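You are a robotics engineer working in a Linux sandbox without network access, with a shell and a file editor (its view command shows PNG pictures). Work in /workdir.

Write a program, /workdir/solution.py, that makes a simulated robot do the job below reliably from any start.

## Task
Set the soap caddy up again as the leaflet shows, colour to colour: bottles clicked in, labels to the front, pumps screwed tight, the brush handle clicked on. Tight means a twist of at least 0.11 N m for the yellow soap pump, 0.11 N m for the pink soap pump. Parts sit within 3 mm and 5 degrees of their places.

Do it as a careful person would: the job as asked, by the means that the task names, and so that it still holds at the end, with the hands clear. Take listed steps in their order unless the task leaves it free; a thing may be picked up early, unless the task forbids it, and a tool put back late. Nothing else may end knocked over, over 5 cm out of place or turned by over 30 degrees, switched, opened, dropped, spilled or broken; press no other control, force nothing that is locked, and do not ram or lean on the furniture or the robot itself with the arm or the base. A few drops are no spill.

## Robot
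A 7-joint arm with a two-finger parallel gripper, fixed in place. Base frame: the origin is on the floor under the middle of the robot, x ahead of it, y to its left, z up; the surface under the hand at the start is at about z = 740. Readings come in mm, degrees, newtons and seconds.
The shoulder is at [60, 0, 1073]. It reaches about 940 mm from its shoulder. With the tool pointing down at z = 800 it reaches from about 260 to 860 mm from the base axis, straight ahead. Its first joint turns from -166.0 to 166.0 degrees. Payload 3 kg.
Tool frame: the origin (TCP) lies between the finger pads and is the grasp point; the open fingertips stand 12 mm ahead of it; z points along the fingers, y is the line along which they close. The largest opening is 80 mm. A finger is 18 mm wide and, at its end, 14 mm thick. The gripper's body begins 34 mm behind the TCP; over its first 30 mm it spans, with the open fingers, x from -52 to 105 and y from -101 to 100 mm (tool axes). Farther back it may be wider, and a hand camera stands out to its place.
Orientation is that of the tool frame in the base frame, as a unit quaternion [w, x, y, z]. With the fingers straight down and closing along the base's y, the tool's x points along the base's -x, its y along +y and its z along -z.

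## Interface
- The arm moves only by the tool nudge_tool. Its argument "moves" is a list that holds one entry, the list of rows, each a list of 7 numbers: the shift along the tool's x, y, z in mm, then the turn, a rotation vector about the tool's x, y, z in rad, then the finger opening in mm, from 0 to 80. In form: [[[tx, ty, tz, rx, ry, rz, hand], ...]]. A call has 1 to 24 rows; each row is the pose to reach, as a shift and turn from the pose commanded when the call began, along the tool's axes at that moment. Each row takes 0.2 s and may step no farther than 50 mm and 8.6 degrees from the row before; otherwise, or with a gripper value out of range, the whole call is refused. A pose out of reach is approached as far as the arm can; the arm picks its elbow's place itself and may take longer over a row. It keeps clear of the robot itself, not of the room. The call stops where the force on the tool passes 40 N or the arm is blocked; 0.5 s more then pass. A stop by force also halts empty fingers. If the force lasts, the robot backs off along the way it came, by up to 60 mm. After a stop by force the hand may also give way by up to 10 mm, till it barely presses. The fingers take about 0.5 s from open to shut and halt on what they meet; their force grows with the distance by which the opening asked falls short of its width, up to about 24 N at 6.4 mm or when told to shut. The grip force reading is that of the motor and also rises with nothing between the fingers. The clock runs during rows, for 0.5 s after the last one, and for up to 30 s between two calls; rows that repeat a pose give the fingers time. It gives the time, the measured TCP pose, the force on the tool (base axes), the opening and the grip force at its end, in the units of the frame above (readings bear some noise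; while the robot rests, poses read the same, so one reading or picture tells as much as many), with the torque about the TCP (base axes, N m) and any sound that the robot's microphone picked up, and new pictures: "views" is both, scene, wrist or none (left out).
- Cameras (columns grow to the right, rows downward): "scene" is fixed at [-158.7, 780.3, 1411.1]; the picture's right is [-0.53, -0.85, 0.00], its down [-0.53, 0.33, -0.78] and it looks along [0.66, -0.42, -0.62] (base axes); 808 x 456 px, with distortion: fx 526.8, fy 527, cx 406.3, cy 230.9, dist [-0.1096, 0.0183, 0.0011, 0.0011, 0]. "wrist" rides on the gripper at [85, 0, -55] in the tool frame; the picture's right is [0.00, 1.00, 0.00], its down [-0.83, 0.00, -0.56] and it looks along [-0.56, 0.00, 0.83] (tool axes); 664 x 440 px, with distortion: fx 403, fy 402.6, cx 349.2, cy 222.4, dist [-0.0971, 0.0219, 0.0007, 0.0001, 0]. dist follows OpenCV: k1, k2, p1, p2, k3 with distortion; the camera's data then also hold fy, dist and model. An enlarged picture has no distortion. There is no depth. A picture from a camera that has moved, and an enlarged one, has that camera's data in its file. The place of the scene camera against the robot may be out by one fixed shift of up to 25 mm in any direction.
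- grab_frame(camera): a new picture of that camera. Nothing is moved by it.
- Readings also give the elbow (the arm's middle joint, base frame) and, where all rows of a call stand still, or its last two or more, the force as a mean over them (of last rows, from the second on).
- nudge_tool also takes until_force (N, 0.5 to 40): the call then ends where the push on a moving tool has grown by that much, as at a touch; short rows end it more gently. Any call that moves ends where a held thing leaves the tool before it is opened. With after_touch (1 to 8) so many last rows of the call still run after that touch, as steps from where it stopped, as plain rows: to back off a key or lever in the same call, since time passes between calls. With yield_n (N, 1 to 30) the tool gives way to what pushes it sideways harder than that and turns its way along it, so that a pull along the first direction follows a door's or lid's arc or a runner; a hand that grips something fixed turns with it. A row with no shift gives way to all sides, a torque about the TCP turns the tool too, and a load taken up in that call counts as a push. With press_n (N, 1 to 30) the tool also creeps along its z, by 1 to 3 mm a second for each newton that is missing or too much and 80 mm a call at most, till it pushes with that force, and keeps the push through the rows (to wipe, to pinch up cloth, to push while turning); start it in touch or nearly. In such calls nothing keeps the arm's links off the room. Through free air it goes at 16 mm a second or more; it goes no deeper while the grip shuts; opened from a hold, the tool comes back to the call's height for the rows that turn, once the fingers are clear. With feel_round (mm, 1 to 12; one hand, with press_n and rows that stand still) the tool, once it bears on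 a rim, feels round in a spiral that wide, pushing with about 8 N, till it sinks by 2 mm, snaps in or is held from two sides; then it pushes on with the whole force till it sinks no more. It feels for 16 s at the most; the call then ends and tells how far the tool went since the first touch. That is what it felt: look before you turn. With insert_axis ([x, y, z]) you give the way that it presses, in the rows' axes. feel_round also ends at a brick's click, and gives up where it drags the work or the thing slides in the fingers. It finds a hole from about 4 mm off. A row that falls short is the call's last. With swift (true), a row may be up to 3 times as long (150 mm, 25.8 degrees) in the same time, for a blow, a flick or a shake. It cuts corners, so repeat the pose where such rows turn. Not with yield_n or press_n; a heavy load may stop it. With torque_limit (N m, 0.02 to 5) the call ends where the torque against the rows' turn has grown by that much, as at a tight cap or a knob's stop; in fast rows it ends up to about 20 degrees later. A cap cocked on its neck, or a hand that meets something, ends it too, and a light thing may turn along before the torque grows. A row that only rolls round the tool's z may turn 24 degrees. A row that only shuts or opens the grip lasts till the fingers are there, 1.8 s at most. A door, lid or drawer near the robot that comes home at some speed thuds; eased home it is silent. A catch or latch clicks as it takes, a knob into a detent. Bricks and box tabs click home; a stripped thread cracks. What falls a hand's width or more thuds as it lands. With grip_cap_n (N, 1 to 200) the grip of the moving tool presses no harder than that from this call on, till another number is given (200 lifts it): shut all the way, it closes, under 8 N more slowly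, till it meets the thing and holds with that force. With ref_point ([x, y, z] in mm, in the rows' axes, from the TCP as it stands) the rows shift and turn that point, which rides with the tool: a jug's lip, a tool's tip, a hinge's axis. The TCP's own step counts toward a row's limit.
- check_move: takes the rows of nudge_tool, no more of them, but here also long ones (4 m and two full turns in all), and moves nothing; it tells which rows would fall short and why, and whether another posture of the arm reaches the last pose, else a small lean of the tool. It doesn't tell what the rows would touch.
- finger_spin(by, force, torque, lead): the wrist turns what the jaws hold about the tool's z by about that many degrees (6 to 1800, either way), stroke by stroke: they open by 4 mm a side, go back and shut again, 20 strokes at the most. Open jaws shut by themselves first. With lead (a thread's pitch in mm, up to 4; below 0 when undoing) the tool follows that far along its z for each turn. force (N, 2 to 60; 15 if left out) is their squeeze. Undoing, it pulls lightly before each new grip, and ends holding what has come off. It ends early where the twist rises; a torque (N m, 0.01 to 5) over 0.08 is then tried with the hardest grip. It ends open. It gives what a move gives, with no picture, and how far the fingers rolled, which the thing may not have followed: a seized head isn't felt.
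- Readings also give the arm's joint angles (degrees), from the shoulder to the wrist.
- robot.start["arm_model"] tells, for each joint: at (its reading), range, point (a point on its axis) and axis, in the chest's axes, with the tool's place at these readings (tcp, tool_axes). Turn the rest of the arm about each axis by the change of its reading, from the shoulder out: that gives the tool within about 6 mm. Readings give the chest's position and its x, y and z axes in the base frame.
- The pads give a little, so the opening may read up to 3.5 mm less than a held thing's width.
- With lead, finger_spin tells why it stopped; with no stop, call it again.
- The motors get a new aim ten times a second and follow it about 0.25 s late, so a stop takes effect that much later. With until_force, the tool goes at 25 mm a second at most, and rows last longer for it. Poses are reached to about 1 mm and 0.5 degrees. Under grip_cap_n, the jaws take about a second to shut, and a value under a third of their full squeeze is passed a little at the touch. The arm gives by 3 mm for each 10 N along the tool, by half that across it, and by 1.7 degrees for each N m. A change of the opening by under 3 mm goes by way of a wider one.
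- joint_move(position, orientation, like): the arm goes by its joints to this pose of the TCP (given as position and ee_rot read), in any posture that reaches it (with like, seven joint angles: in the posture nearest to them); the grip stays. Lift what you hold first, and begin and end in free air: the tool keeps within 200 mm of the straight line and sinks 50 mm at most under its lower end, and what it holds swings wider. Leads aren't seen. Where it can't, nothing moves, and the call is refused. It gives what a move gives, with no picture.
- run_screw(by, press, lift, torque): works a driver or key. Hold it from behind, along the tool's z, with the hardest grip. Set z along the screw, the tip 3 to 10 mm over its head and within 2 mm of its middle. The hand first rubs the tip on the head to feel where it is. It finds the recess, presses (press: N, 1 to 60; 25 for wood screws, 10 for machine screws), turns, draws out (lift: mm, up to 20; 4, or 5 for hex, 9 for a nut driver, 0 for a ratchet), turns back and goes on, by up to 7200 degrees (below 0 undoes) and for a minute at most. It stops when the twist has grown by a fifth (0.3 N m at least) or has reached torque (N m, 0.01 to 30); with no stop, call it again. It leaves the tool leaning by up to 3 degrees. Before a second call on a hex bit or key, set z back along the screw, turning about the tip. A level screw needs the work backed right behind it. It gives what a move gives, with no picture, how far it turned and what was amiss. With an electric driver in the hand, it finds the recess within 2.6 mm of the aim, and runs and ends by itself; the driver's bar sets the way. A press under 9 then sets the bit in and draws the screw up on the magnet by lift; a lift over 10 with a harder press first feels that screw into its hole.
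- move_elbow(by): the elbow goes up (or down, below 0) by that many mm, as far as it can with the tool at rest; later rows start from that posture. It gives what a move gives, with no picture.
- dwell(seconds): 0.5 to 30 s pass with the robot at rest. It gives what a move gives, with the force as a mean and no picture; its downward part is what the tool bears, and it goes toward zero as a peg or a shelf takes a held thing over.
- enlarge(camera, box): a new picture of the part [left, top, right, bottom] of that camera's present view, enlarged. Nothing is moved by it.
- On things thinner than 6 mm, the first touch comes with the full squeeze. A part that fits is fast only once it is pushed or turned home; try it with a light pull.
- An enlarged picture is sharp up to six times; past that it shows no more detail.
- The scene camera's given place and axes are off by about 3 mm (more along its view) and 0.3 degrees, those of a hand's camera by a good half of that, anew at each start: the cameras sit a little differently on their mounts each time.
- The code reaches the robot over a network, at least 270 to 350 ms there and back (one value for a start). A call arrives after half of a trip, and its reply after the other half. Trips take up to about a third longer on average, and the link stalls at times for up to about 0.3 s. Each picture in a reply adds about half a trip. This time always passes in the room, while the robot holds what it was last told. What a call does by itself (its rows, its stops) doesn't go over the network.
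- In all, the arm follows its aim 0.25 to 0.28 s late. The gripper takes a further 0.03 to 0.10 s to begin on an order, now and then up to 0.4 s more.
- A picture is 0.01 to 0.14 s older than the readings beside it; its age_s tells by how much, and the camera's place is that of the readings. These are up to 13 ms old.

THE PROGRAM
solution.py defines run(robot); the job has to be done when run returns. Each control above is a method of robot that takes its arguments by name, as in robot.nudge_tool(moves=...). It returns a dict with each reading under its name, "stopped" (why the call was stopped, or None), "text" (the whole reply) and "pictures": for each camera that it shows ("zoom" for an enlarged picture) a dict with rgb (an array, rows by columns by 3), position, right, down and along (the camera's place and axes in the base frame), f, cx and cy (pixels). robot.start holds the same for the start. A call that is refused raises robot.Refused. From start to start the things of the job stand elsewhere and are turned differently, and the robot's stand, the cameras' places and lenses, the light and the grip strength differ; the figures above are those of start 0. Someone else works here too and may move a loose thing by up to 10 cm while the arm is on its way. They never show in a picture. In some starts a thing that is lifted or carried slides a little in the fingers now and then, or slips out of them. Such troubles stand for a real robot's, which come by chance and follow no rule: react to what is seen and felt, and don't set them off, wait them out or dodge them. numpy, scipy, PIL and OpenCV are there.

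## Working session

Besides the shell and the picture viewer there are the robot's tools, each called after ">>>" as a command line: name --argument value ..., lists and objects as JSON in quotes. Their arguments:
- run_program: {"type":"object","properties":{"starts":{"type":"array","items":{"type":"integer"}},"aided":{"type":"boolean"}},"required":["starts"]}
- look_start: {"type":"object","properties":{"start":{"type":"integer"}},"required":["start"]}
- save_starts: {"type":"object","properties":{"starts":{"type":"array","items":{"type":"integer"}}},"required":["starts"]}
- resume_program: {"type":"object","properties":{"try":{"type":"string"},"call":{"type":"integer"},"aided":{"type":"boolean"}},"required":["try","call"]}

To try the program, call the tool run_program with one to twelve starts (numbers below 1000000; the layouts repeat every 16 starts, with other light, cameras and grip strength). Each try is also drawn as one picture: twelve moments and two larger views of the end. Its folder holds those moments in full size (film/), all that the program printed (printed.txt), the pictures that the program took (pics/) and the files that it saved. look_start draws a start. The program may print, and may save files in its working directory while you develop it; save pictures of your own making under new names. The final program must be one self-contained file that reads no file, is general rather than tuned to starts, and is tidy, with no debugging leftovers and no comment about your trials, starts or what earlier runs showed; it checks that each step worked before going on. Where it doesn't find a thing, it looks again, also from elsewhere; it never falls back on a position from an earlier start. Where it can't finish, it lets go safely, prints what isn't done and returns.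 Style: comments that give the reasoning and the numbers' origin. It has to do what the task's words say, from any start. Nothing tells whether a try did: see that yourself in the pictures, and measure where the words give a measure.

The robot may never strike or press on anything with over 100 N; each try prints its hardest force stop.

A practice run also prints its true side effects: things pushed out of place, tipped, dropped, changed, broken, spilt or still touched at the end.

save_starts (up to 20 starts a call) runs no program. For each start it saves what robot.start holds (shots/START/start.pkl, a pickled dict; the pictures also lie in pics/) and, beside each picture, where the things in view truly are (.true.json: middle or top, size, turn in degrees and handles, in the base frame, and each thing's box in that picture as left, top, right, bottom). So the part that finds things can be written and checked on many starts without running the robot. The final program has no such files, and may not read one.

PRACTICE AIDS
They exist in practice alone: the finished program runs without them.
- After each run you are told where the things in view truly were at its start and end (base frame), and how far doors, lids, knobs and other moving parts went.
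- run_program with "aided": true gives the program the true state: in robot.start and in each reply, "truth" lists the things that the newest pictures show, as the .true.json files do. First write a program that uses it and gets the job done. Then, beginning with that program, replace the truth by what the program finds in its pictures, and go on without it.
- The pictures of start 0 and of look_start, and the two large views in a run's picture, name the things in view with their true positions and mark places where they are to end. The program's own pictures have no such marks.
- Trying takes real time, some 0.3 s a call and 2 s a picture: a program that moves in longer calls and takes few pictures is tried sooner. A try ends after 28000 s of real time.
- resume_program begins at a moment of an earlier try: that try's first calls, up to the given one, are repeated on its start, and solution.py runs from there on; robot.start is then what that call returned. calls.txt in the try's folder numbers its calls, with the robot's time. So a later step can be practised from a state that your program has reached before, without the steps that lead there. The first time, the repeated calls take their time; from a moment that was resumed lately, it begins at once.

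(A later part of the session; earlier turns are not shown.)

>>> run_program --starts '[49,52,55,57,58,59,60,61]' --aided true

```text
start 49: the program ran to its end; ended at 1885 s after 865 calls; force stops 0; side effects: none; picture: runs/034_start49/film.png
truly, at the start (base frame, mm): soap caddy middle [495.0, 371.0, 760.0], turned -41.0 degrees; sponge rack middle [302.0, 379.0, 763.0], turned -15.0 degrees; scouring sponge middle [596.0, 45.0, 768.0], turned 133.0 degrees; brush head middle [542.0, 479.0, 763.0], turned 162.0 degrees; dish soap bottle middle [182.0, 681.0, 796.0], turned 8.0 degrees; yellow soap pump middle [719.0, 277.0, 811.0], turned 57.0 degrees; hand soap bottle middle [321.0, 516.0, 796.0], turned 12.0 degrees; pink soap pump middle [778.0, 221.0, 811.0], turned -38.0 degrees; brush handle middle [828.0, 195.0, 806.0], turned -38.0 degrees
truly, at the end (base frame, mm): soap caddy middle [495.0, 372.0, 760.0], turned -42.0 degrees; sponge rack middle [472.0, 394.0, 777.0], turned -42.0 degrees; scouring sponge middle [471.0, 395.0, 786.0], turned -41.0 degrees; brush head middle [533.0, 339.0, 777.0], turned 121.0 degrees; dish soap bottle middle [410.0, 447.0, 810.0], turned -41.0 degrees; yellow soap pump middle [404.0, 439.0, 841.0], turned -41.0 degrees; hand soap bottle middle [579.0, 297.0, 810.0], turned -40.0 degrees; pink soap pump middle [572.0, 290.0, 841.0], turned -44.0 degrees; brush handle middle [533.0, 339.0, 848.0], turned -15.0 degrees; drying stand middle [784.0, 229.0, 781.0], turned -38.0 degrees; leaflet middle [670.0, 569.0, 873.0], turned -48.0 degrees
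brush head in place: moved: sponge
yellow bottle clicked in place: the thing slipped out of the fingers
yellow bottle clicked in place: something is in the way of the fingers or the view at the yellow bottle
pink pump facing the front: the spout is -13 degrees off
pink pump facing the front: the spout is 17 degrees off
The caddy is set up.
calls 865 cpu 215

start 52: the program ran to its end; ended at 1169 s after 518 calls; force stops 0; side effects: none; picture: runs/034_start52/film.png
truly, at the start (base frame, mm): soap caddy middle [452.0, 476.0, 760.0], turned -97.0 degrees; sponge rack middle [192.0, 563.0, 763.0], turned 74.0 degrees; scouring sponge middle [608.0, 196.0, 768.0], turned 24.0 degrees; brush head middle [157.0, 685.0, 763.0], turned -61.0 degrees; dish soap bottle middle [302.0, 837.0, 796.0], turned 83.0 degrees; yellow soap pump middle [620.0, 340.0, 811.0], turned -13.0 degrees; hand soap bottle middle [389.0, 736.0, 796.0], turned -150.0 degrees; pink soap pump middle [673.0, 328.0, 811.0], turned -13.0 degrees; brush handle middle [729.0, 326.0, 806.0], turned -13.0 degrees; drying stand middle [676.0, 338.0, 781.0], turned -13.0 degrees
truly, at the end (base frame, mm): soap caddy middle [452.0, 476.0, 760.0], turned -96.0 degrees; sponge rack middle [455.0, 508.0, 777.0], turned 84.0 degrees; scouring sponge middle [455.0, 508.0, 786.0], turned -97.0 degrees; brush head middle [447.0, 426.0, 777.0], turned -100.0 degrees; dish soap bottle middle [465.0, 588.0, 810.0], turned -98.0 degrees; yellow soap pump middle [455.0, 589.0, 841.0], turned -98.0 degrees; hand soap bottle middle [440.0, 363.0, 810.0], turned -97.0 degrees; pink soap pump middle [430.0, 365.0, 841.0], turned -97.0 degrees; brush handle middle [447.0, 426.0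, 848.0], turned 7.0 degrees; drying stand middle [676.0, 338.0, 781.0], turned -13.0 degrees
brush head in place: moved: brush head
brush head in place: the thing slipped out of the fingers
yellow bottle clicked in place: the thing slipped out of the fingers
The caddy is set up.
calls 518 cpu 195

start 55: the program ran to its end; ended at 968 s after 441 calls; force stops 0; side effects: none; picture: runs/034_start55/film.png
truly, at the start (base frame, mm): soap caddy middle [531.0, 301.0, 760.0], turned -26.0 degrees; sponge rack middle [501.0, 105.0, 763.0], turned -28.0 degrees; scouring sponge middle [846.0, 161.0, 768.0], turned -171.0 degrees; brush head middle [364.0, 602.0, 763.0], turned 0.0 degrees; dish soap bottle middle [286.0, 427.0, 796.0], turned -6.0 degrees; yellow soap pump middle [573.0, 134.0, 772.0], turned 84.0 degrees; hand soap bottle middle [401.0, 480.0, 796.0], turned 79.0 degrees; pink soap pump middle [733.0, 19.0, 811.0], turned -26.0 degrees; brush handle middle [787.0, 5.0, 806.0], turned -26.0 degrees; drying stand middle [737.0, 29.0, 781.0], turned -26.0 degrees
truly, at the end (base frame, mm): soap caddy middle [531.0, 301.0, 760.0], turned -26.0 degrees; sponge rack middle [502.0, 315.0, 777.0], turned -26.0 degrees; scouring sponge middle [503.0, 315.0, 786.0], turned -26.0 degrees; brush head middle [575.0, 279.0, 777.0], turned -28.0 degrees; dish soap bottle middle [429.0, 350.0, 810.0], turned -25.0 degrees; yellow soap pump middle [425.0, 341.0, 841.0], turned -26.0 degrees; hand soap bottle middle [632.0, 251.0, 810.0], turned -25.0 degrees; pink soap pump middle [628.0, 242.0, 841.0], turned -26.0 degrees; brush handle middle [575.0, 279.0, 848.0], turned 8.0 degrees; leaflet middle [711.0, 525.0, 873.0], turned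 -43.0 degrees
The caddy is set up.
calls 441 cpu 156

start 57: the program ran to its end; ended at 935 s after 404 calls; force stops 0; side effects: none; picture: runs/034_start57/film.png
truly, at the start (base frame, mm): soap caddy middle [607.0, 467.0, 760.0], turned -35.0 degrees; sponge rack middle [367.0, 482.0, 763.0], turned 149.0 degrees; scouring sponge middle [541.0, 241.0, 768.0], turned 29.0 degrees; brush head middle [322.0, 582.0, 763.0], turned 85.0 degrees; dish soap bottle middle [368.0, 718.0, 796.0], turned 61.0 degrees; yellow soap pump middle [788.0, 266.0, 811.0], turned -26.0 degrees; hand soap bottle middle [403.0, 629.0, 796.0], turned -111.0 degrees; pink soap pump middle [837.0, 242.0, 811.0], turned -26.0 degrees; brush handle middle [891.0, 227.0, 806.0], turned -26.0 degrees
truly, at the end (base frame, mm): soap caddy middle [607.0, 466.0, 760.0], turned -35.0 degrees; sponge rack middle [581.0, 485.0, 777.0], turned 145.0 degrees; scouring sponge middle [581.0, 484.0, 786.0], turned -35.0 degrees; brush head middle [648.0, 439.0, 777.0], turned 48.0 degrees; dish soap bottle middle [514.0, 531.0, 810.0], turned -36.0 degrees; yellow soap pump middle [508.0, 523.0, 841.0], turned -37.0 degrees; hand soap bottle middle [699.0, 401.0, 810.0], turned -35.0 degrees; pink soap pump middle [693.0, 393.0, 841.0], turned -37.0 degrees; brush handle middle [648.0, 439.0, 848.0], turned -2.0 degrees
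The caddy is set up.
calls 404 cpu 142

start 58: the program ran to its end; ended at 893 s after 421 calls; force stops 0; side effects: none; picture: runs/034_start58/film.png
truly, at the start (base frame, mm): soap caddy middle [539.0, 383.0, 760.0], turned -160.0 degrees; sponge rack middle [237.0, 569.0, 763.0], turned -121.0 degrees; scouring sponge middle [475.0, 140.0, 768.0], turned -40.0 degrees; brush head middle [279.0, 351.0, 763.0], turned -29.0 degrees; dish soap bottle middle [264.0, 755.0, 796.0], turned -64.0 degrees; yellow soap pump middle [618.0, 202.0, 811.0], turned -71.0 degrees; hand soap bottle middle [378.0, 500.0, 796.0], turned -179.0 degrees; pink soap pump middle [635.0, 150.0, 811.0], turned -71.0 degrees; brush handle middle [662.0, 101.0, 806.0], turned -71.0 degrees
truly, at the end (base frame, mm): soap caddy middle [538.0, 382.0, 760.0], turned -159.0 degrees; sponge rack middle [567.0, 393.0, 777.0], turned -159.0 degrees; scouring sponge middle [567.0, 392.0, 786.0], turned -159.0 degrees; brush head middle [491.0, 366.0, 777.0], turned -43.0 degrees; dish soap bottle middle [644.0, 422.0, 810.0], turned -159.0 degrees; yellow soap pump middle [640.0, 432.0, 841.0], turned -160.0 degrees; hand soap bottle middle [432.0, 343.0, 810.0], turned -161.0 degrees; pink soap pump middle [428.0, 352.0, 841.0], turned -160.0 degrees; brush handle middle [491.0, 366.0, 848.0], turned -39.0 degrees; leaflet middle [671.0, 656.0, 873.0], turned -44.0 degrees
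The caddy is set up.
calls 421 cpu 144

start 59: the program ran to its end; ended at 951 s after 430 calls; force stops 0; side effects: none; picture: runs/034_start59/film.png
truly, at the start (base frame, mm): soap caddy middle [606.0, 410.0, 760.0], turned -37.0 degrees; sponge rack middle [209.0, 587.0, 763.0], turned 171.0 degrees; scouring sponge middle [599.0, 253.0, 768.0], turned -52.0 degrees; brush head middle [397.0, 442.0, 763.0], turned 102.0 degrees; dish soap bottle middle [407.0, 780.0, 796.0], turned 77.0 degrees; yellow soap pump middle [728.0, 148.0, 811.0], turned -57.0 degrees; hand soap bottle middle [507.0, 622.0, 796.0], turned 96.0 degrees; pink soap pump middle [758.0, 102.0, 811.0], turned -57.0 degrees; brush handle middle [796.0, 62.0, 806.0], turned -57.0 degrees
truly, at the end (base frame, mm): soap caddy middle [607.0, 410.0, 760.0], turned -37.0 degrees; sponge rack middle [581.0, 429.0, 777.0], turned 143.0 degrees; scouring sponge middle [583.0, 429.0, 786.0], turned -37.0 degrees; brush head middle [648.0, 381.0, 777.0], turned 76.0 degrees; dish soap bottle middle [516.0, 478.0, 810.0], turned -38.0 degrees; yellow soap pump middle [510.0, 470.0, 841.0], turned -39.0 degrees; hand soap bottle middle [697.0, 342.0, 810.0], turned -38.0 degrees; pink soap pump middle [691.0, 334.0, 841.0], turned -38.0 degrees; brush handle middle [648.0, 381.0, 848.0], turned -35.0 degrees; drying stand middle [766.0, 108.0, 781.0], turned -57.0 degrees
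The caddy is set up.
calls 430 cpu 152

start 60: the program ran to its end; ended at 351 s after 182 calls; force stops 0; side effects: none; picture: runs/034_start60/film.png
truly, at the start (base frame, mm): soap caddy middle [556.0, 387.0, 760.0], turned -87.0 degrees; sponge rack middle [288.0, 603.0, 763.0], turned 130.0 degrees; scouring sponge middle [459.0, 211.0, 768.0], turned -76.0 degrees; brush head middle [235.0, 478.0, 763.0], turned 141.0 degrees; dish soap bottle middle [390.0, 778.0, 796.0], turned -171.0 degrees; yellow soap pump middle [729.0, 265.0, 811.0], turned -42.0 degrees; hand soap bottle middle [409.0, 541.0, 796.0], turned -51.0 degrees; pink soap pump middle [770.0, 228.0, 811.0], turned -42.0 degrees; brush handle middle [818.0, 199.0, 806.0], turned -42.0 degrees
truly, at the end (base frame, mm): soap caddy middle [556.0, 387.0, 760.0], turned -87.0 degrees; sponge rack middle [555.0, 419.0, 777.0], turned 94.0 degrees; scouring sponge middle [556.0, 418.0, 786.0], turned -87.0 degrees; brush head middle [559.0, 338.0, 777.0], turned 107.0 degrees; dish soap bottle middle [390.0, 778.0, 796.0], turned -171.0 degrees; hand soap bottle middle [409.0, 541.0, 796.0], turned -51.0 degrees; leaflet middle [687.0, 663.0, 873.0], turned -42.0 degrees
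yellow bottle clicked in place: it does not show which way the yellow bottle faces
yellow bottle clicked in place: it does not show which way the yellow bottle faces
yellow bottle clicked in place: it does not show which way the yellow bottle faces
yellow bottle clicked in place: it does not show which way the yellow bottle faces
yellow bottle clicked in place: it does not show which way the yellow bottle faces
yellow bottle clicked in place: it does not show which way the yellow bottle faces
yellow bottle clicked in place: it does not show which way the yellow bottle faces
Not done: yellow bottle clicked in place, pink bottle clicked in place, yellow pump on its bottle, yellow pump tight, yellow pump facing the front, pink pump on its bottle, pink pump tight, pink pump facing the front, yellow bottle still clicked in, pink bottle still clicked in, brush handle clicked in place, the result checked
calls 182 cpu 128

start 61: the program ran to its end; ended at 890 s after 405 calls; force stops 0; side effects: none; picture: runs/034_start61/film.png
truly, at the start (base frame, mm): soap caddy middle [447.0, 355.0, 760.0], turned -139.0 degrees; sponge rack middle [59.0, 546.0, 763.0], turned 66.0 degrees; scouring sponge middle [429.0, 133.0, 768.0], turned -72.0 degrees; brush head middle [119.0, 439.0, 763.0], turned 91.0 degrees; dish soap bottle middle [390.0, 627.0, 796.0], turned -65.0 degrees; yellow soap pump middle [635.0, 320.0, 811.0], turned -72.0 degrees; hand soap bottle middle [438.0, 520.0, 796.0], turned 114.0 degrees; pink soap pump middle [653.0, 267.0, 811.0], turned -72.0 degrees; brush handle middle [680.0, 218.0, 806.0], turned -72.0 degrees; drying stand middle [662.0, 271.0, 781.0], turned -72.0 degrees
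truly, at the end (base frame, mm): soap caddy middle [446.0, 354.0, 760.0], turned -139.0 degrees; sponge rack middle [469.0, 375.0, 777.0], turned 41.0 degrees; scouring sponge middle [469.0, 373.0, 786.0], turned -139.0 degrees; brush head middle [409.0, 322.0, 777.0], turned 54.0 degrees; dish soap bottle middle [531.0, 428.0, 810.0], turned -138.0 degrees; yellow soap pump middle [525.0, 436.0, 841.0], turned -138.0 degrees; hand soap bottle middle [360.0, 280.0, 810.0], turned -138.0 degrees; pink soap pump middle [353.0, 288.0, 841.0], turned -137.0 degrees; brush handle middle [409.0, 322.0, 848.0], turned -52.0 degrees; drying stand middle [662.0, 271.0, 781.0], turned -72.0 degrees
The caddy is set up.
calls 405 cpu 141
```

```bash
cd /workdir; export OMP_NUM_THREADS=1 OPENBLAS_NUM_THREADS=1; grep -n "way\|PRINT" runs/034_start60/notes.txt | head -30; echo; grep "tight\|PRINT\|thread\|stroke" runs/034_start49/notes.txt | cut -c1-150; cat dev/dev.py
```

```text
2:[39] way yellow pump 1.96
4:[39] way pink pump 2.07
5:[43] way pink pump 3.40
7:[43] way rack inf
15:[68] way sponge 1.87
24:[90] way brush head inf
32:[114] way yellow bottle 0.14
33:[118] way yellow bottle 0.08
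34:[121] way yellow bottle 0.12
35:[124] way yellow bottle 0.14
36:[126] way yellow bottle 0.15
37:[126] PRINT yellow bottle clicked in place: it does not show which way the yellow bottle faces
39:[127] way yellow bottle 0.15
40:[129] way yellow bottle 0.18
41:[131] way yellow bottle 0.18
42:[133] way yellow bottle 0.18
43:[135] way yellow bottle 0.18
44:[135] PRINT yellow bottle clicked in place: it does not show which way the yellow bottle faces
46:[136] way yellow bottle 0.18
47:[138] way yellow bottle 0.18
48:[140] way yellow bottle 0.19
49:[142] way yellow bottle 0.14
50:[144] way yellow bottle 0.18
51:[144] PRINT yellow bottle clicked in place: it does not show which way the yellow bottle faces
53:[145] way yellow bottle 0.18
54:[147] way yellow bottle 0.18
55:[149] way yellow bottle 0.18
56:[151] way yellow bottle 0.19
57:[153] way yellow bottle 0.18
58:[153] PRINT yellow bottle clicked in place: it does not show which way the yellow bottle faces

[114] PRINT brush head in place: moved: sponge
[195] PRINT yellow bottle clicked in place: the thing slipped out of the fingers
[241] PRINT yellow bottle clicked in place: something is in the way of the fingers or the view at the yellow bottle
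[361] stroke 285.00 285.12 False [-0.1, -2.0, 1.9] [-0.14, -0.01, 0.0] ['pop']
[364] thread 285.12 145.37 -156.11 -42.04
[370] stroke 180.00 465.48 False [-2.9, -2.1, 0.9] [-0.2, 0.3, 0.04] ['pop']
[373] thread 465.48 302.94 23.53 -41.24
[380] stroke 180.00 645.48 False [-2.5, -2.2, 1.5] [-0.25, 0.16, 0.01] ['pop']
[383] thread 645.48 443.89 -156.47 -41.64
[391] stroke 180.00 825.48 False [-1.6, -2.8, 3.7] [-0.29, 0.03, 0.02] ['pop']
[394] thread 825.48 592.15 23.53 -42.29
[402] stroke 96.52 893.35 True [-0.2, -0.3, -0.3] [0.0, -0.03, 0.01] ['pop']
[406] tighten [0.11, 0.17, 0.14, 0.21]
[409] thread 893.35 728.66 -44.33 -42.33
[409] done yellow pump tight True
[417] tight -0.30 892.00
[448] stroke 285.00 284.77 False [-0.4, -0.4, 0.6] [0.0, 0.0, 0.05] ['pop']
[451] thread 284.77 112.45 -156.44 -43.89
[457] stroke 210.00 495.21 False [-1.1, -1.6, 3.9] [-0.11, 0.3, 0.01] ['pop']
[460] thread 495.21 415.07 -6.88 -42.66
[467] stroke 180.00 675.21 False [-1.2, -1.8, 3.4] [-0.05, 0.11, -0.01] ['pop']
[470] thread 675.21 578.83 173.12 -42.08
[477] stroke 180.00 855.21 False [-2.9, -2.4, 0.4] [-0.21, 0.23, 0.03] ['pop']
[480] thread 855.21 727.78 -6.88 -42.24
[488] stroke 66.79 891.54 True [-1.4, -0.1, -1.0] [-0.01, 0.04, 0.05] ['pop']
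[491] tighten [0.14, 0.19, 0.2]
[494] thread 891.54 815.31 -43.21 -43.14
[494] done pink pump tight True
[502] tight -12.47 892.00
[511] tight -13.42 892.00
[511] PRINT pink pump facing the front: the spout is -13 degrees off
[519] stroke -210.00 681.61 False [-2.1, -3.0, -0.1] [-0.27, -0.08, 0.03] ['pop']
[522] thread 681.61 658.75 153.64 -41.94
[529] stroke -180.00 501.76 False [-0.3, -0.5, 2.2] [-0.08, 0.05, 0.0] ['pop']
[532] thread 501.76 327.59 -26.51 -40.84
[540] stroke -180.00 322.01 False [-0.5, 0.4, 3.4] [-0.02, 0.05, 0.02] ['pop']
[543] thread 322.01 154.42 153.24 -39.66
[550] stroke -180.00 142.01 False [-1.0, 0.6, 0.9] [0.04, 0.02, 0.03] ['pop']
[553] thread 142.01 8.99 -26.76 -40.26
[561] stroke -162.01 -20.10 False [-1.0, 0.3, -0.2] [0.01, 0.03, 0.01] ['pop']
[564] thread -20.10 -64.20 135.35 -41.33
[593] stroke 285.00 285.05 False [-2.5, -0.5, 1.8] [-0.09, 0.27, 0.03] []
[596] thread 285.05 78.63 -139.54 -41.52
[603] stroke 225.00 510.30 False [0.2, -0.2, 0.5] [-0.03, 0.04, 0.0] []
[606] thread 510.30 282.63 -4.79 -42.12
[613] stroke 180.00 690.71 False [-3.2, -1.8, 0.1] [-0.19, 0.29, -0.06] []
[616] thread 690.71 611.54 174.80 -41.96
[623] stroke 180.00 870.46 False [-2.1, -2.2, 2.7] [-0.22, 0.24, 0.02] []
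[626] thread 870.46 620.45 -4.95 -41.44
[633] stroke 64.96 889.44 True [0.0, 0.4, -0.8] [-0.02, -0.06, 0.01] []
[641] tighten [0.0, 0.01, 0.05, 0.11, 0.15, 0.16, 0.16, 0.14]
[644] thread 889.44 703.34 -23.93 -42.33
[644] done pink pump tight True
[652] tight 16.60 905.42
[661] tight 17.08 905.42
[661] PRINT pink pump facing the front: the spout is 17 degrees off
[669] stroke -180.00 709.44 False [-0.1, -0.3, -0.7] [-0.1, 0.06, 0.02] []
[672] thread 709.44 548.55 154.27 -41.82
[679] stroke -180.00 529.54 False [-0.8, 0.0, -2.8] [0.01, 0.0, -0.01] []
[682] thread 529.54 351.33 -25.84 -41.11
[689] stroke -180.00 349.80 False [-1.3, 0.7, -2.3] [0.07, 0.07, 0.0] []
[692] thread 349.80 241.51 153.91 -40.36
[699] stroke -180.00 169.44 False [0.4, 0.6, 0.6] [0.1, -0.02, 0.03] []
[702] thread 169.44 15.78 -25.73 -40.28
[710] stroke -180.00 -10.42 False [0.4, 0.9, 1.8] [0.06, -0.02, -0.03] []
[713] thread -10.42 -6.27 154.12 -40.70
[741] stroke 285.00 284.90 False [-2.1, 0.4, 5.6] [-0.24, 0.2, 0.01] []
[744] thread 284.90 61.74 -158.69 -41.91
[750] stroke 210.00 495.11 False [-3.2, -1.8, 1.5] [-0.15, 0.27, 0.02] []
[753] thread 495.11 306.75 -8.89 -41.20
[759] stroke 180.00 675.52 False [-1.6, -0.7, 1.0] [-0.04, 0.27, -0.03] []
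[762] thread 675.52 453.35 170.70 -41.46
[771] stroke 180.00 855.52 False [-1.3, -0.9, 2.5] [-0.14, 0.25, 0.01] []
[774] thread 855.52 615.40 -9.30 -41.61
[782] stroke 62.82 893.98 True [-0.2, 0.5, -0.4] [0.0, -0.02, -0.02] []
[787] tighten [0.05, 0.16, 0.15, 0.14, 0.16]
[790] thread 893.98 716.59 -47.77 -42.72
[790] done pink pump tight True
[798] tight -4.32 888.34
[865] PRINT The caddy is set up.
import glob,pickle,time,json,sys,os
def src(*names): return ''.join(open('/workdir/dev/%s.py'%n).read() for n in names)
def unpack(rep):
    rep=dict(rep)
    if rep.get('pictures'): rep['pictures']={k:dict(p,rgb=cv2.imdecode(np.frombuffer(p['rgb'],np.uint8),1)) for k,p in rep['pictures'].items()}
    return rep
def load(pat): return [(n,k,unpack(r)) for n,k,r in pickle.load(open(sorted(glob.glob('/workdir/runs/%s/log.pkl'%pat))[-1],'rb'))]
PAL=[(170,170,170),(30,100,190),(140,210,220),(0,230,255),(180,105,255),(200,0,130),(60,0,50),(140,80,30),(0,0,0)]
def rgb(v): return (np.exp(v.light)-20).clip(0,255).astype('uint8')[...,::-1].copy()
def draw(v,things,scale=1,reach=0.8):
    im=cv2.resize(rgb(v),None,fx=scale,fy=scale)
    for t in things:
        e=Edges(t,v,[o for o in things if o is not t],reach)
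        for (a,b),s,o,px in zip((v.project(e.points)+.5)*scale-.5,e.strength,e.off,e.pixel):
            cv2.circle(im,(int(round(a*8)),int(round(b*8))),6,(0,255,0) if s>0.1 and abs(o)<max(.8,px) else (0,0,255),-1,cv2.LINE_AA,3)
    return im
def tile(ims,cols,name,maxw=2000):
    h=max(i.shape[0] for i in ims); w=max(i.shape[1] for i in ims)
    ims=[np.pad(i,((0,h-i.shape[0]),(0,w-i.shape[1]),(0,0))) for i in ims]
    while len(ims)%cols: ims.append(np.zeros_like(ims[0]))
    m=np.vstack([np.hstack(ims[r:r+cols]) for r in range(0,len(ims),cols)])
    if m.shape[1]>maxw: m=cv2.resize(m,None,fx=maxw/m.shape[1],fy=maxw/m.shape[1],interpolation=cv2.INTER_AREA)
    cv2.imwrite('/workdir/tmp/'+name,m)
NAMES={'soap caddy':'caddy','sponge rack':'rack','scouring sponge':'sponge','dish soap bottle':'yellow bottle','hand soap bottle':'pink bottle','yellow soap pump':'yellow pump','pink soap pump':'pink pump'}
def truths(log):
    out={}
    for n,k,r in log:
        for t in r.get('truth') or []: out[NAMES.get(t['name'],t['name'])]=t
    return out
def err(t,tr):
    if t.pose is None: return 'NONE'
    if t.name not in tr: return '(no truth) %s %.0f'%(t.middle.round(),heading(t.pose[:3,0]))
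    q=tr[t.name]; m=t.middle
    if 'pump' in t.name: m=apply(t.pose,[0,-10,-11])
    dy=wrap((heading(t.pose[:3,0])-q['yaw'])*len(t.same))/len(t.same) if len(t.same)<9 else 0
    return 'd %s yaw %.1f tilt %.0f/%d'%((m-q['centre']).round(1),dy,angle(t.pose[:3,2],Z),q['tilt'])
ALL=('a_geom','b_things','c_arm','d_vision','e_thing','f_plan','g_job','h_work','note')
def boot(g):
    for n in ALL: exec(compile(src(n),'/workdir/dev/%s.py'%n,'exec'),g)
    g['_ECHO']=True; np.set_printoptions(precision=2, suppress=True, linewidth=170)
class Stub:
    class Refused(Exception): pass
    def __init__(s,start): s.start=start
def rawload(pat): return pickle.load(open(sorted(glob.glob('/workdir/runs/%s/log.pkl'%pat))[-1],'rb'))
def show(log,a,b,thing=None):
    for i in range(a,b+1):
        n,k,r=log[i][:3]; s='%d %s'%(i,n[:5])
        if n=='nudge_tool':
            m=np.array(k['moves'][0]); s+=' %dx%s g%.0f %s'%(len(m),np.r_[m[-1,:3],np.degrees(m[-1,3:6])].round(1).tolist(),m[-1,6],{a[:6]:b for a,b in k.items() if a!='moves'} or '')
        if 'position' in r and n!='grab_frame':
            T=reading_pose(r); s+=' t%.1f p%s y%.1f f%s tq%.2f w%.1f'%(r['t'],r['position'],yaw_and_tilt(T)[0],r.get('mean force',r['force']),r['wrist_torque'][2],r['grip_width'])
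        if r.get('stopped'): s+=' STOP '+r['stopped'][:70]
        s+=''.join(' H:'+h for h in re.findall(r'heard: ([^\n;]*)',r.get('text','')))
        if n=='grab_frame':
            s+=' '+k['camera']
            for t in r.get('truth') or []:
                if thing and NAMES.get(t['name'],t['name'])==thing: s+=' true %s yaw %s tilt %s inhand %s'%(t['centre'],t['yaw'],t['tilt'],apply(inverse(reading_pose(r)),t['centre']).round(1) if 'position' in r else '')
        _print(s.replace(', ',','))
def tt(log,a,b,*names):
    for i in range(a,min(b+1,len(log))):
        r=log[i][2]; q=[(NAMES.get(t['name'],t['name']),t['centre'],t['yaw'],t['tilt']) for t in r.get('truth') or [] if NAMES.get(t['name'],t['name']) in names]
        if q: _print(i,log[i][1].get('camera',''),str(q).replace('.0','').replace(', ',','))
_CACHE={}
def at(run,i,after=0):
    """The job as it was just before call i+after, with the arm as at call i; and the view if call i is a picture."""
    if run not in _CACHE:
        _CACHE.clear(); log=rawload(run); J=Job(Stub(unpack(log[0][2]))); vs=[]
        for n,k,r in log[:26]:
            if 'position' in r: J.arm.note(r)
            if n=='grab_frame' and len(vs)<5: vs.append(J.view(unpack(r)['pictures']['wrist'],'wrist'))
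        J.table=TableTop(vs); _CACHE[run]=log,pickle.load(open('/workdir/runs/%s/states.pkl'%run,'rb')),J
    log,states,J=_CACHE[run]; s=states[i+after]; by={t.name:t for t in J.things.all}
    for n,(p,w,f) in s['things'].items(): by[n].pose,by[n].way_known,by[n].fast,by[n].views=p,w,f,[]
    for k,c in s['cams'].items(): J.cameras[k].correction=c
    J.held=by.get(s['held']); J.in_hand=s['in_hand']; J.grasp=s['grasp'] and Grasp(*s['grasp']); J.sought=by.get(s['sought']); J.by=by; J.log=log
    J.arm.note(next(r for n,k,r in log[i::-1] if 'position' in r)); J.arm.aim=J.arm.pose
    if J.held: J.held.pose=J.arm.pose@J.in_hand
    J.tr=truths(log[max(0,i-60):i+1])
    n,k,r=log[i]
    return J,(J.view(unpack(r)['pictures'][k['camera']],k['camera']) if n=='grab_frame' else None)
def zoom(v,point,things=(),mm=70,px=330):
    c=v.project(point); h=mm*v.f/np.linalg.norm(v.pose[:3,3]-point); s=px/2/h; M=np.array([[s,0,px/2-c[0]*s],[0,s,px/2-c[1]*s]])
    im=cv2.warpAffine(rgb(v),M,(px,px),flags=cv2.INTER_CUBIC)
    for t in things:
        e=Edges(t,v,[o for o in things if o is not t],0.8)
        for p,st,o,pix in zip(v.project(e.points),e.strength,e.off,e.pixel): cv2.circle(im,tuple((M@np.r_[p,1]).round().astype(int).tolist()),1,(0,255,0) if st>0.1 and abs(o)<max(.8,pix) else (0,0,255),-1)
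    return im
def classes(v): return np.array(PAL,np.uint8)[v.colours]
_at=at
def at(run,i,after=0):
    J,v=_at(run,i,after)
    if int(run[:3])<=33 and J.things.leaflet.pose is not None: J.things.leaflet.pose=J.things.leaflet.pose@shift(y=95)
    return J,v
```

View /workdir/runs/034_start60/film.png

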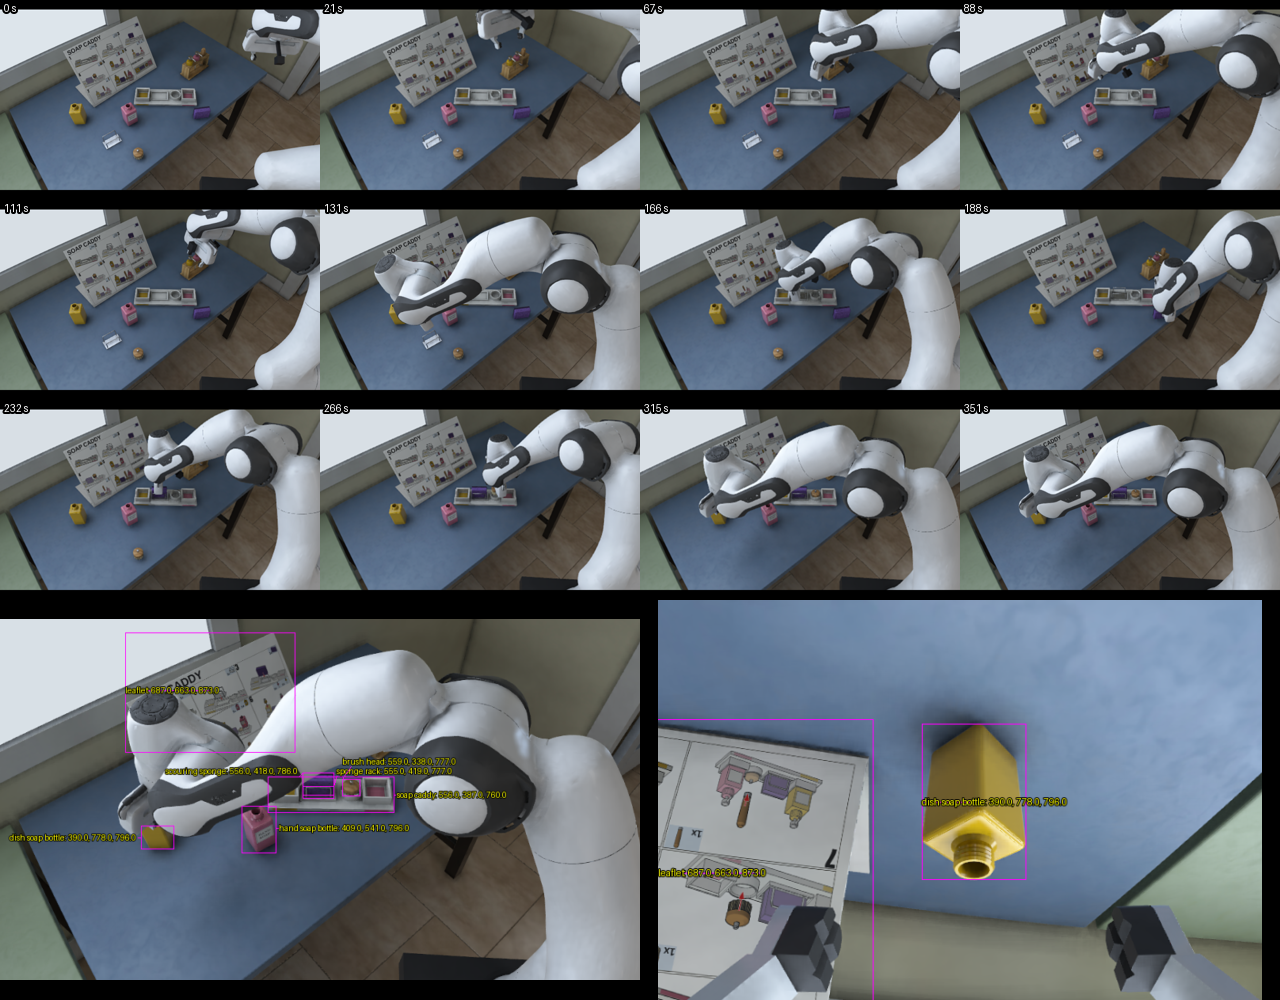

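```bash
cd /workdir; export OMP_NUM_THREADS=1 OPENBLAS_NUM_THREADS=1; sed -n 1,355p dev/d_vision.py
```

```text
# ---------------------------------------------------------------------------
# Seeing: colours say roughly where a thing is, its edges say exactly
# ---------------------------------------------------------------------------

# Hues as (log red/green, log blue/green), counted from the blue table's, which takes out a camera's cast.
TABLE_HUE = np.array([-0.19, 0.19])
HUES = [(BLUE, 0, 0), (BLUE, -0.05, 0.06), (GREY, 0.13, -0.13), (GREY, 0.2, -0.2), (BRISTLE, 0.22, -0.4),
        (WOOD, 0.37, -0.44), (WOOD, 0.44, -0.62), (YELLOW, 0.29, -0.68), (YELLOW, 0.37, -1.0),
        (PINK, 0.44, -0.08), (PINK, 0.66, 0), (PURPLE, 0.42, 0.42), (DARK, 0.24, 0.19)]

# What a pixel's colour (column) says for a surface of some colour (row) being there. Kindred colours,
# and the colours that steel mirrors, count neither way.
AGREEMENT = np.full((UNKNOWN + 1, UNKNOWN + 1), -0.6, np.float32)
AGREEMENT[:, BLUE], AGREEMENT[:, UNKNOWN] = -1, 0
for _a, _b in ((WOOD, BRISTLE), (WOOD, YELLOW), (BRISTLE, YELLOW), (BRISTLE, GREY), (PURPLE, DARK)):
    AGREEMENT[_a, _b] = AGREEMENT[_b, _a] = 0
AGREEMENT[range(BLUE), range(BLUE)] = 1

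_k = np.arange(110) + 0.5                      # directions spread evenly over the sphere (golden angle)
DIRECTIONS = np.c_[np.sqrt(1 - (1 - _k / 55) ** 2)[:, None] * np.c_[np.cos(2.39996 * _k), np.sin(2.39996 * _k)],
                   1 - _k / 55]
CUBE_TURNS = twisted(np.c_[np.zeros((24, 3)), Rotation.create_group('O').as_rotvec()])

# How far a pose may be off, as shifts (mm) and turns (rad) along and about three axes.
STANDING = np.array([1, 1, 0, 0, 0, 1])
TUMBLED = np.ones(6)


class Camera:
    """Keeps the correction of a camera's given place, and how far off that is said to be."""

    def __init__(self, mm, degrees):
        self.correction, self.doubt = np.eye(4), np.repeat([mm, np.radians(degrees)], 3)


class View:
    """A picture without distortion, its pixels sorted by colour, and the robot's parts that are in it."""

    def __init__(self, picture, camera, robot_parts):
        self.camera, self.robot_parts = camera, robot_parts
        self.given = shift(*picture['position'])
        self.given[:3, :3] = Rotation.from_matrix(np.c_[picture['right'], picture['down'], picture['along']]).as_matrix()
        self.f = picture['f']
        self.K = np.array([[self.f, 0, picture['cx']], [0, picture.get('fy', self.f), picture['cy']], [0, 0, 1]])
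        rgb = cv2.undistort(picture['rgb'].astype(np.float32), self.K, np.array(picture.get('dist', [0.0] * 5)))
        rgb = cv2.GaussianBlur(rgb, (0, 0), 0.7)
        self.size = np.array(rgb.shape[1::-1])
        self.light = np.log(rgb + 20)          # so that an edge counts alike in light and shade
        hue = np.log((rgb[..., ::2] + 4) / (rgb[..., 1:2] + 4))
        table = np.linalg.norm(hue - TABLE_HUE, axis=2) < 0.11
        hue -= np.median(hue[table], axis=0) if table.mean() > 0.03 else TABLE_HUE
        nearest = np.argmin([(hue[..., 0] - r) ** 2 + (hue[..., 1] - b) ** 2 for _, r, b in HUES], axis=0)
        self.colours = np.array([colour for colour, _, _ in HUES], np.uint8)[nearest]
        for solid, pose in robot_parts:
            self.colours[self.cover(solid, pose, 2)] = UNKNOWN

    @property
    def pose(self):
        return self.given @ self.camera.correction

    def project(self, points):
        """Pixel places; points behind the camera land far outside the picture."""
        p = apply(inverse(self.pose), points) @ self.K.T
        return p[..., :2] / np.maximum(p[..., 2:], 1e-3)

    def rays(self, pixels):
        return (pixels - self.K[:2, 2]) / np.diag(self.K)[:2] @ self.pose[:3, :2].T + self.pose[:3, 2]

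    def at_height(self, pixels, z):
        rays, eye = self.rays(pixels), self.pose[:3, 3]
        return eye + rays * ((z - eye[2]) / np.minimum(rays[..., 2], -0.02))[..., None]

    def cover(self, solid, pose, grow):
        """The pixels that a solid covers, and so many more all round."""
        mask = np.zeros(self.size[::-1], np.uint8)
        for hull in solid.hulls:
            corners = apply(pose, hull.points[hull.vertices])
            corners = corners[apply(inverse(self.pose), corners)[:, 2] > 10]
            if len(corners) > 2:
                cv2.fillConvexPoly(mask, cv2.convexHull(self.project(corners).round().astype(np.int32)), 1)
        return cv2.dilate(mask, np.ones((2 * grow + 1,) * 2, np.uint8)) > 0

    def shows(self, points, others):
        """Which points are in the picture and not behind the robot or one of the other things."""
        pixels = self.project(points)
        shown = ((pixels > 3) & (pixels < self.size - 4)).all(1)
        for solid, pose in self.robot_parts + [(other.shape, other.pose) for other in others]:
            back = inverse(pose)
            shown[shown] = ~solid.hides(apply(back, points[shown]), apply(back, self.pose[:3, 3]), grow=0.4)
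        return shown

    def read(self, image, points):
        u, v = self.project(points).round().clip(0, self.size - 1).astype(int).T
        return image[v, u]

    def colours_at(self, points, others):
        return np.where(self.shows(points, others), self.read(self.colours, points), UNKNOWN)

    def broad_grey(self, points, mm):
        """Which points lie on a patch of grey that is over so many mm wide, at their distance."""
        size = int(mm * self.f / np.linalg.norm(points[0] - self.pose[:3, 3])) + 2
        disc = cv2.getStructuringElement(cv2.MORPH_ELLIPSE, (size, size))
        return self.read(cv2.morphologyEx((self.colours == GREY).astype(np.uint8), cv2.MORPH_OPEN, disc), points) > 0

    def unexplained(self, others, table):
        """The colours, with UNKNOWN wherever the other things account for them or the room begins."""
        colours = self.colours.copy()
        for other in others:
            alike = np.isin(colours, other.shape.colours) | (other.printed & (colours != BLUE))
            colours[alike & self.cover(other.shape, other.pose, 2)] = UNKNOWN
        if table is not None:
            grid = np.dstack(np.meshgrid(*(np.arange(2, n, 4) for n in self.size)))
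            outside = (~table.holds(self.at_height(grid, TABLE))).astype(np.uint8)
            colours[cv2.resize(outside, tuple(self.size), interpolation=cv2.INTER_NEAREST) > 0] = UNKNOWN
        colours[[0, -1]] = colours[:, [0, -1]] = UNKNOWN
        return colours


class TableTop:
    """The part of the table that some views show, on a grid of 5 mm."""
    CELL, HALF = 5, 300

    def __init__(self, views):
        x = (np.arange(2 * self.HALF) - self.HALF) * self.CELL
        self.points = np.dstack([*np.meshgrid(x, x, indexing='ij'), np.full((len(x),) * 2, TABLE)])
        blue = np.zeros(self.points.shape[:2], np.uint8)
        for view in views:
            u, v = view.project(self.points).clip(-9, 9999).astype(np.float32).transpose(2, 0, 1)
            blue |= cv2.remap((view.colours == BLUE).astype(np.uint8), u, v, cv2.INTER_NEAREST)
        blue = cv2.morphologyEx(blue, cv2.MORPH_OPEN, np.ones((5, 5), np.uint8))
        outlines = cv2.findContours(blue, cv2.RETR_EXTERNAL, cv2.CHAIN_APPROX_SIMPLE)[0]
        if not outlines:
            raise Trouble('the table is not in view')
        self.seen = blue > 0
        self.inside = cv2.fillConvexPoly(np.zeros_like(blue), cv2.convexHull(max(outlines, key=cv2.contourArea)), 1)
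        self.to_edge = cv2.distanceTransform(self.inside, cv2.DIST_L2, 3) * self.CELL

    def holds(self, points, margin=0):
        i = (points[..., :2] / self.CELL + self.HALF + 0.5).clip(0, 2 * self.HALF - 1).astype(int)
        return self.to_edge[i[..., 0], i[..., 1]] > margin


class Marks:
    """Points on a shape, and a halo of points 5 mm round it, each weighted by how much it shows from each
    direction. A pose scores near 1 where the points have the shape's colours and the halo has not."""

    def __init__(self, shape, count=260):
        pick = np.linspace(0, len(shape.skin) - 1, count).astype(int)
        skin, normals, colours = shape.skin[pick], shape.skin_normal[pick], shape.skin_colour[pick]
        halo, weights = skin + (5 + shape.radius / 25) * normals, []
        for d in DIRECTIONS:
            eye = shape.middle + 20 * shape.radius * d
            facing = np.maximum(normals @ d, 0) * ~shape.hides(skin + 0.5 * normals, eye)
            beside = ~shape.hides(halo + 3 * shape.radius * unit(halo - eye), eye, grow=2)
            weights.append(np.r_[facing, beside * 0.6 * facing.sum() / max(1, beside.sum())])
        self.weights = (np.array(weights) / np.array(weights)[:, :count].sum(1).mean()).astype(np.float32)
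        self.points = np.c_[np.vstack([skin, halo]), np.ones(2 * count)].T.astype(np.float32)
        self.says = np.vstack([AGREEMENT[colours], -np.maximum(AGREEMENT[colours], 0)]).ravel()
        self.rows = np.arange(2 * count) * AGREEMENT.shape[1]

    def score(self, poses, view, colours):
        seen = inverse(view.pose) @ poses
        p = (view.K @ seen[:, :3]).astype(np.float32) @ self.points
        depth = np.maximum(p[:, 2], 1e-3)
        u, v = ((p[:, i] / depth + 0.5).clip(0, view.size[i] - 1).astype(np.int32) for i in (0, 1))
        to_eye = -np.einsum('nji,nj->ni', seen[:, :3, :3], seen[:, :3, 3])
        weights = self.weights[(to_eye @ DIRECTIONS.T).argmax(1)]
        return (weights * self.says[self.rows + colours[v, u]]).sum(1)


class Evidence:
    """What some views say of one thing, given where the others are."""

    def __init__(self, thing, views, others, table):
        self.thing, self.views, self.table = thing, views, table
        self.colours = [view.unexplained(others, table) for view in views]
        self.random = np.random.default_rng(len(others))

    def score(self, poses):
        return sum(self.thing.marks.score(np.asarray(poses), *pair) for pair in zip(self.views, self.colours))

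    def guesses(self, count, height=None):
        """Poses that each put a point of the thing's main colour on a pixel of that colour: upright with
        the origin at a given height, or else turned any way, on the table or on something low."""
        shape, random, found = self.thing.shape, self.random, [np.zeros((0, 4, 4))]
        main = shape.skin[shape.skin_colour == self.thing.colour]
        for view, colours in zip(self.views, self.colours):
            pixels = np.argwhere(colours == self.thing.colour)[:, ::-1]
            if len(pixels) < 8:
                continue
            n = count // len(self.views)
            poses = twisted(np.c_[np.zeros((n, 5)), random.uniform(0, 2 * np.pi, n)])
            if height is None:
                poses[::2] = poses[::2] @ CUBE_TURNS[random.integers(24, size=len(poses[::2]))]
                poses[1::2, :3, :3] = Rotation.random(n // 2, random_state=random).as_matrix()
                poses[:, 2, 3] = TABLE - self.lowest(poses) + random.choice([0, 0, 15, 40], n)
            else:
                poses[:, 2, 3] = height
            points = np.einsum('nij,nj->ni', poses[:, :3, :3], random.choice(main, n)) + poses[:, :3, 3]
            poses[:, :3, 3] += view.at_height(random.choice(pixels, n), points[:, 2]) - points
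            found.append(poses)
        poses = np.vstack(found)
        if self.thing.printed:                 # it stands to be read: with its front to the robot
            poses = poses[(poses[:, :2, 1] * poses[:, :2, 3]).sum(1) > 0]
        return poses if self.table is None else poses[self.table.holds(poses[:, :3, 3])]

    def lowest(self, poses):
        return (poses[:, 2, :3] @ self.thing.shape.corners[::3].T).min(1) + poses[:, 2, 3]

    def climb(self, poses, freedom, mm=12.0, keep=40, axes=np.eye(3)):
        """Improves the best poses by ever smaller random steps along and about the free axes."""
        shape, scores = self.thing.shape, self.score(poses)
        best = np.argsort(-scores)[:keep]
        poses, scores = poses[best], scores[best]
        for step in np.geomspace(mm, 0.6, 14):
            twists = self.random.normal(size=(len(poses), 14, 6)) * freedom * self.random.integers(2, size=(14, 6))
            twists *= np.repeat([step, step / self.thing.lever], 3)
            steps = twisted((twists.reshape(-1, 3) @ axes.T).reshape(twists.shape))
            middles = (poses[:, :3, :3] @ shape.middle + poses[:, :3, 3])[:, None, :, None]
            steps[..., :3, 3:] += middles - steps[..., :3, :3] @ middles
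            tried = (steps @ poses[:, None]).reshape(-1, 4, 4)
            if freedom[2]:
                tried[:, 2, 3] += np.maximum(0, TABLE - self.lowest(tried))
            tried = np.concatenate([poses[:, None], tried.reshape(len(poses), -1, 4, 4)], axis=1)
            got = self.score(tried.reshape(-1, 4, 4)).reshape(len(poses), -1)
            poses, scores = tried[np.arange(len(poses)), got.argmax(1)], got.max(1)
            best = np.argsort(-scores)[:max(6, int(0.85 * len(poses)))]
            poses, scores = poses[best], scores[best]
        return poses[0], scores[0]


class Edges:
    """The edges that a thing should show in a view, and how far off the picture's nearest edges are."""
    STEPS = np.linspace(-2, 2, 25)

    def __init__(self, thing, view, others, reach):
        shape, eye = thing.shape, view.pose[:3, 3]
        seen, rim = shape.outline(apply(inverse(thing.pose), eye))
        points = apply(thing.pose, shape.edge[seen])
        across = np.cross(unit(points - eye), shape.edge_along[seen] @ thing.pose[:3, :3].T)
        length = shape.edge_length[seen] * np.linalg.norm(across, axis=1)
        keep = length > 0.3
        keep[keep] = view.shows((points + 1.5 * unit(eye - points))[keep], others)
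        self.points, self.across, self.length, self.rim = points[keep], unit(across[keep]), length[keep], rim[keep]
        self.pixel = np.linalg.norm(self.points - eye, axis=1) / view.f
        self.reach = np.maximum(reach, 0.8 * self.pixel)
        self.off = self.strength = np.zeros(len(self.points))
        if not keep.any():
            return
        offsets = self.reach[:, None] * self.STEPS
        pixels = view.project(self.points[:, None] + offsets[..., None] * self.across[:, None]).astype(np.float32)
        profile = cv2.remap(view.light, pixels, None, cv2.INTER_CUBIC, borderMode=cv2.BORDER_REPLICATE)
        spacing = offsets[:, 1] - offsets[:, 0]
        change = np.gradient(profile, axis=1) * (self.pixel / spacing)[:, None, None]
        # Gleams and shadows only change the brightness, so a change of hue is the better sign of an outline.
        slope = np.linalg.norm(change - 0.8 * change.mean(2, keepdims=True), axis=2)
        before, here, after = slope[:, :-2], slope[:, 1:-1], slope[:, 2:]
        merit = ((here >= before) & (here > after)) * np.sqrt(here) * np.exp(-self.STEPS[1:-1] ** 2 / 2)
        at = np.arange(len(merit)), merit.argmax(1)
        vertex = (after - before)[at] / np.maximum(2 * (2 * here - before - after)[at], 1e-9)
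        self.off = offsets[:, 1:-1][at] + vertex.clip(-0.5, 0.5) * spacing
        # Grain and the table's mottling make steps of up to 3 % a pixel.
        self.strength = (merit[at] > 0) * ((np.linalg.norm(change[:, 1:-1][at], axis=1) - 0.03) / 0.12).clip(0, 1)

    def motion(self, frame):
        """How the edges move across themselves for a shift and turn in some frame."""
        return np.c_[self.across @ frame[:3, :3], np.cross(self.points - frame[:3, 3], self.across) @ frame[:3, :3]]


def fit(doubts, views, others, cameras=(), reaches=(2.5, 1.8, 1.2, 0.8, 0.5, 0.4), frame=None):
    """Moves things, and corrects cameras, till the edges match. doubts gives each thing's leeway as shifts
    and turns, along the base's axes at its middle or else in the frame given."""
    things = list(doubts)
    leeway = np.maximum(np.concatenate([doubts[t] for t in things] + [c.doubt for c in cameras]), 1e-6)
    moved = np.concatenate([np.zeros(6 * len(things))] + [twist_of(c.correction) for c in cameras])
    for reach in reaches:
        frames = [shift(*t.middle) if frame is None else frame for t in things]
        rows, found = [], []
        for (i, thing), view in itertools.product(enumerate(things), views):
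            edges = Edges(thing, view, [t for t in [*things, *others] if t is not thing], reach)
            row = np.zeros((len(edges.off), len(leeway)))
            row[:, 6 * i:6 * i + 6] = edges.motion(frames[i])
            if view.camera in cameras:
                k = 6 * (len(things) + cameras.index(view.camera))
                row[:, k:k + 6] = -edges.motion(view.pose)
            # An edge is good to 0.4 pixels and a model to 0.2 mm; errors repeat along 10 mm of an edge.
            weight = edges.strength * edges.length / 10 / ((0.4 * edges.pixel) ** 2 + 0.2 ** 2)
            rows.append(row * leeway)
            found.append(np.c_[edges.off, weight, edges.reach])
        J, (off, weight, scale) = np.vstack(rows), np.vstack(found).T
        x = np.zeros(len(leeway))
        for tolerance in (2, 1, 0.7, 0.5, 0.5):
            W = weight / (1 + ((off - J @ x) / (tolerance * scale)) ** 2) ** 2
            x = np.linalg.solve(J.T @ (J * W[:, None]) + np.eye(len(x)), J.T @ (W * off) - moved / leeway)
        moved += x * leeway
        steps = twisted((x * leeway).reshape(-1, 6))
        for thing, F, step in zip(things, frames, steps):
            thing.pose = F @ step @ inverse(F) @ thing.pose
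        for camera, step in zip(cameras, steps[len(things):]):
            camera.correction = camera.correction @ step


def support(thing, views, others):
    """How well views bear out a thing's pose: the share of its skin that has the right colour, the share of
    its outline that has an edge, and how much of it they show (1 for one full view)."""
    shape, shown, agreed, lengths = thing.shape, 0.0, np.zeros(4), np.zeros(2)
    pick = slice(None, None, max(1, len(shape.skin) // 400))
    skin, normals, colours = shape.skin[pick], shape.skin_normal[pick], shape.skin_colour[pick]
    for view in views:
        eye, off_skin = apply(inverse(thing.pose), view.pose[:3, 3]), skin + 0.8 * normals
        area = np.maximum((normals * unit(eye - skin)).sum(1), 0) * ~shape.hides(off_skin, eye)
        found = view.colours_at(apply(thing.pose, off_skin), others)
        seen = (area > 0) & (found != UNKNOWN)
        says, main = AGREEMENT[colours[seen], found[seen]], colours[seen] == thing.colour
        shown += area[seen].sum() / max(area.sum(), 1e-6)
        agreed += area[seen] @ np.c_[says >= 0, np.ones(len(says)), main & (says > 0), main]
        edges = Edges(thing, view, others, 0.8)
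        matched = (edges.strength > 0.1) & (np.abs(edges.off) < np.maximum(0.8, edges.pixel))
        lengths += (edges.length * edges.rim) @ np.c_[matched, np.ones(len(matched))]
    # Kindred colours pass, as long as half of the main colour shows as itself.
    colour = agreed[0] / max(agreed[1], 1e-6) * min(1.0, 2 * (agreed[2] + 0.5) / (agreed[3] + 1))
    return colour, lengths[0] / max(lengths[1], 1e-6), shown


def vacated(thing, view, others):
    """Whether the bare table shows where a thing should be."""
    found = view.colours_at(apply(thing.pose, thing.shape.skin[::5]), others)
    return (found == BLUE).sum() > max(0.6 * (found != UNKNOWN).sum(), 0.3 * len(found))


def which_way(thing, views, others):
    """Of the poses that give the same outline, the one that has the telling part (label, spout, dark side or
    colour marks) in the right place, and its lead over the next. A full view of that part counts 1, and one
    of a place where it is not -1; so a label is also found on the one side that no view shows."""
    shape, poses = thing.shape, thing.pose @ thing.lookalikes
    if len(poses) == 1:
        return thing.pose, np.inf
    telling = (shape.skin_colour != thing.colour) & (np.hypot(*shape.skin.T[:2]) > 13)
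    normals, colours = shape.skin_normal[telling], shape.skin_colour[telling]
    points, scores = shape.skin[telling] + 0.5 * normals, np.zeros(len(poses))
    for view in views:
        places = np.vstack([apply(pose, points) for pose in poses])
        found = view.colours_at(places, others)
        if thing.spouted:                      # before something grey, a steel spout neither shows nor fails to
            found[view.broad_grey(places, 10)] = UNKNOWN
        found = found.reshape(len(poses), -1)
        for k, pose in enumerate(poses):
            eye = apply(inverse(pose), view.pose[:3, 3])
            area = np.maximum((normals * unit(eye - points)).sum(1), 0) * ~shape.hides(points, eye)
            scores[k] += area @ np.select([found[k] == colours, found[k] == UNKNOWN], [1, 0], -1)
    scores /= np.maximum(normals @ DIRECTIONS.T, 0).sum(0).max()
    best = poses[scores.argmax()]
    return best, scores.max() - max(s for s, pose in zip(scores, poses) if gap(best, pose)[1] > 50)
```

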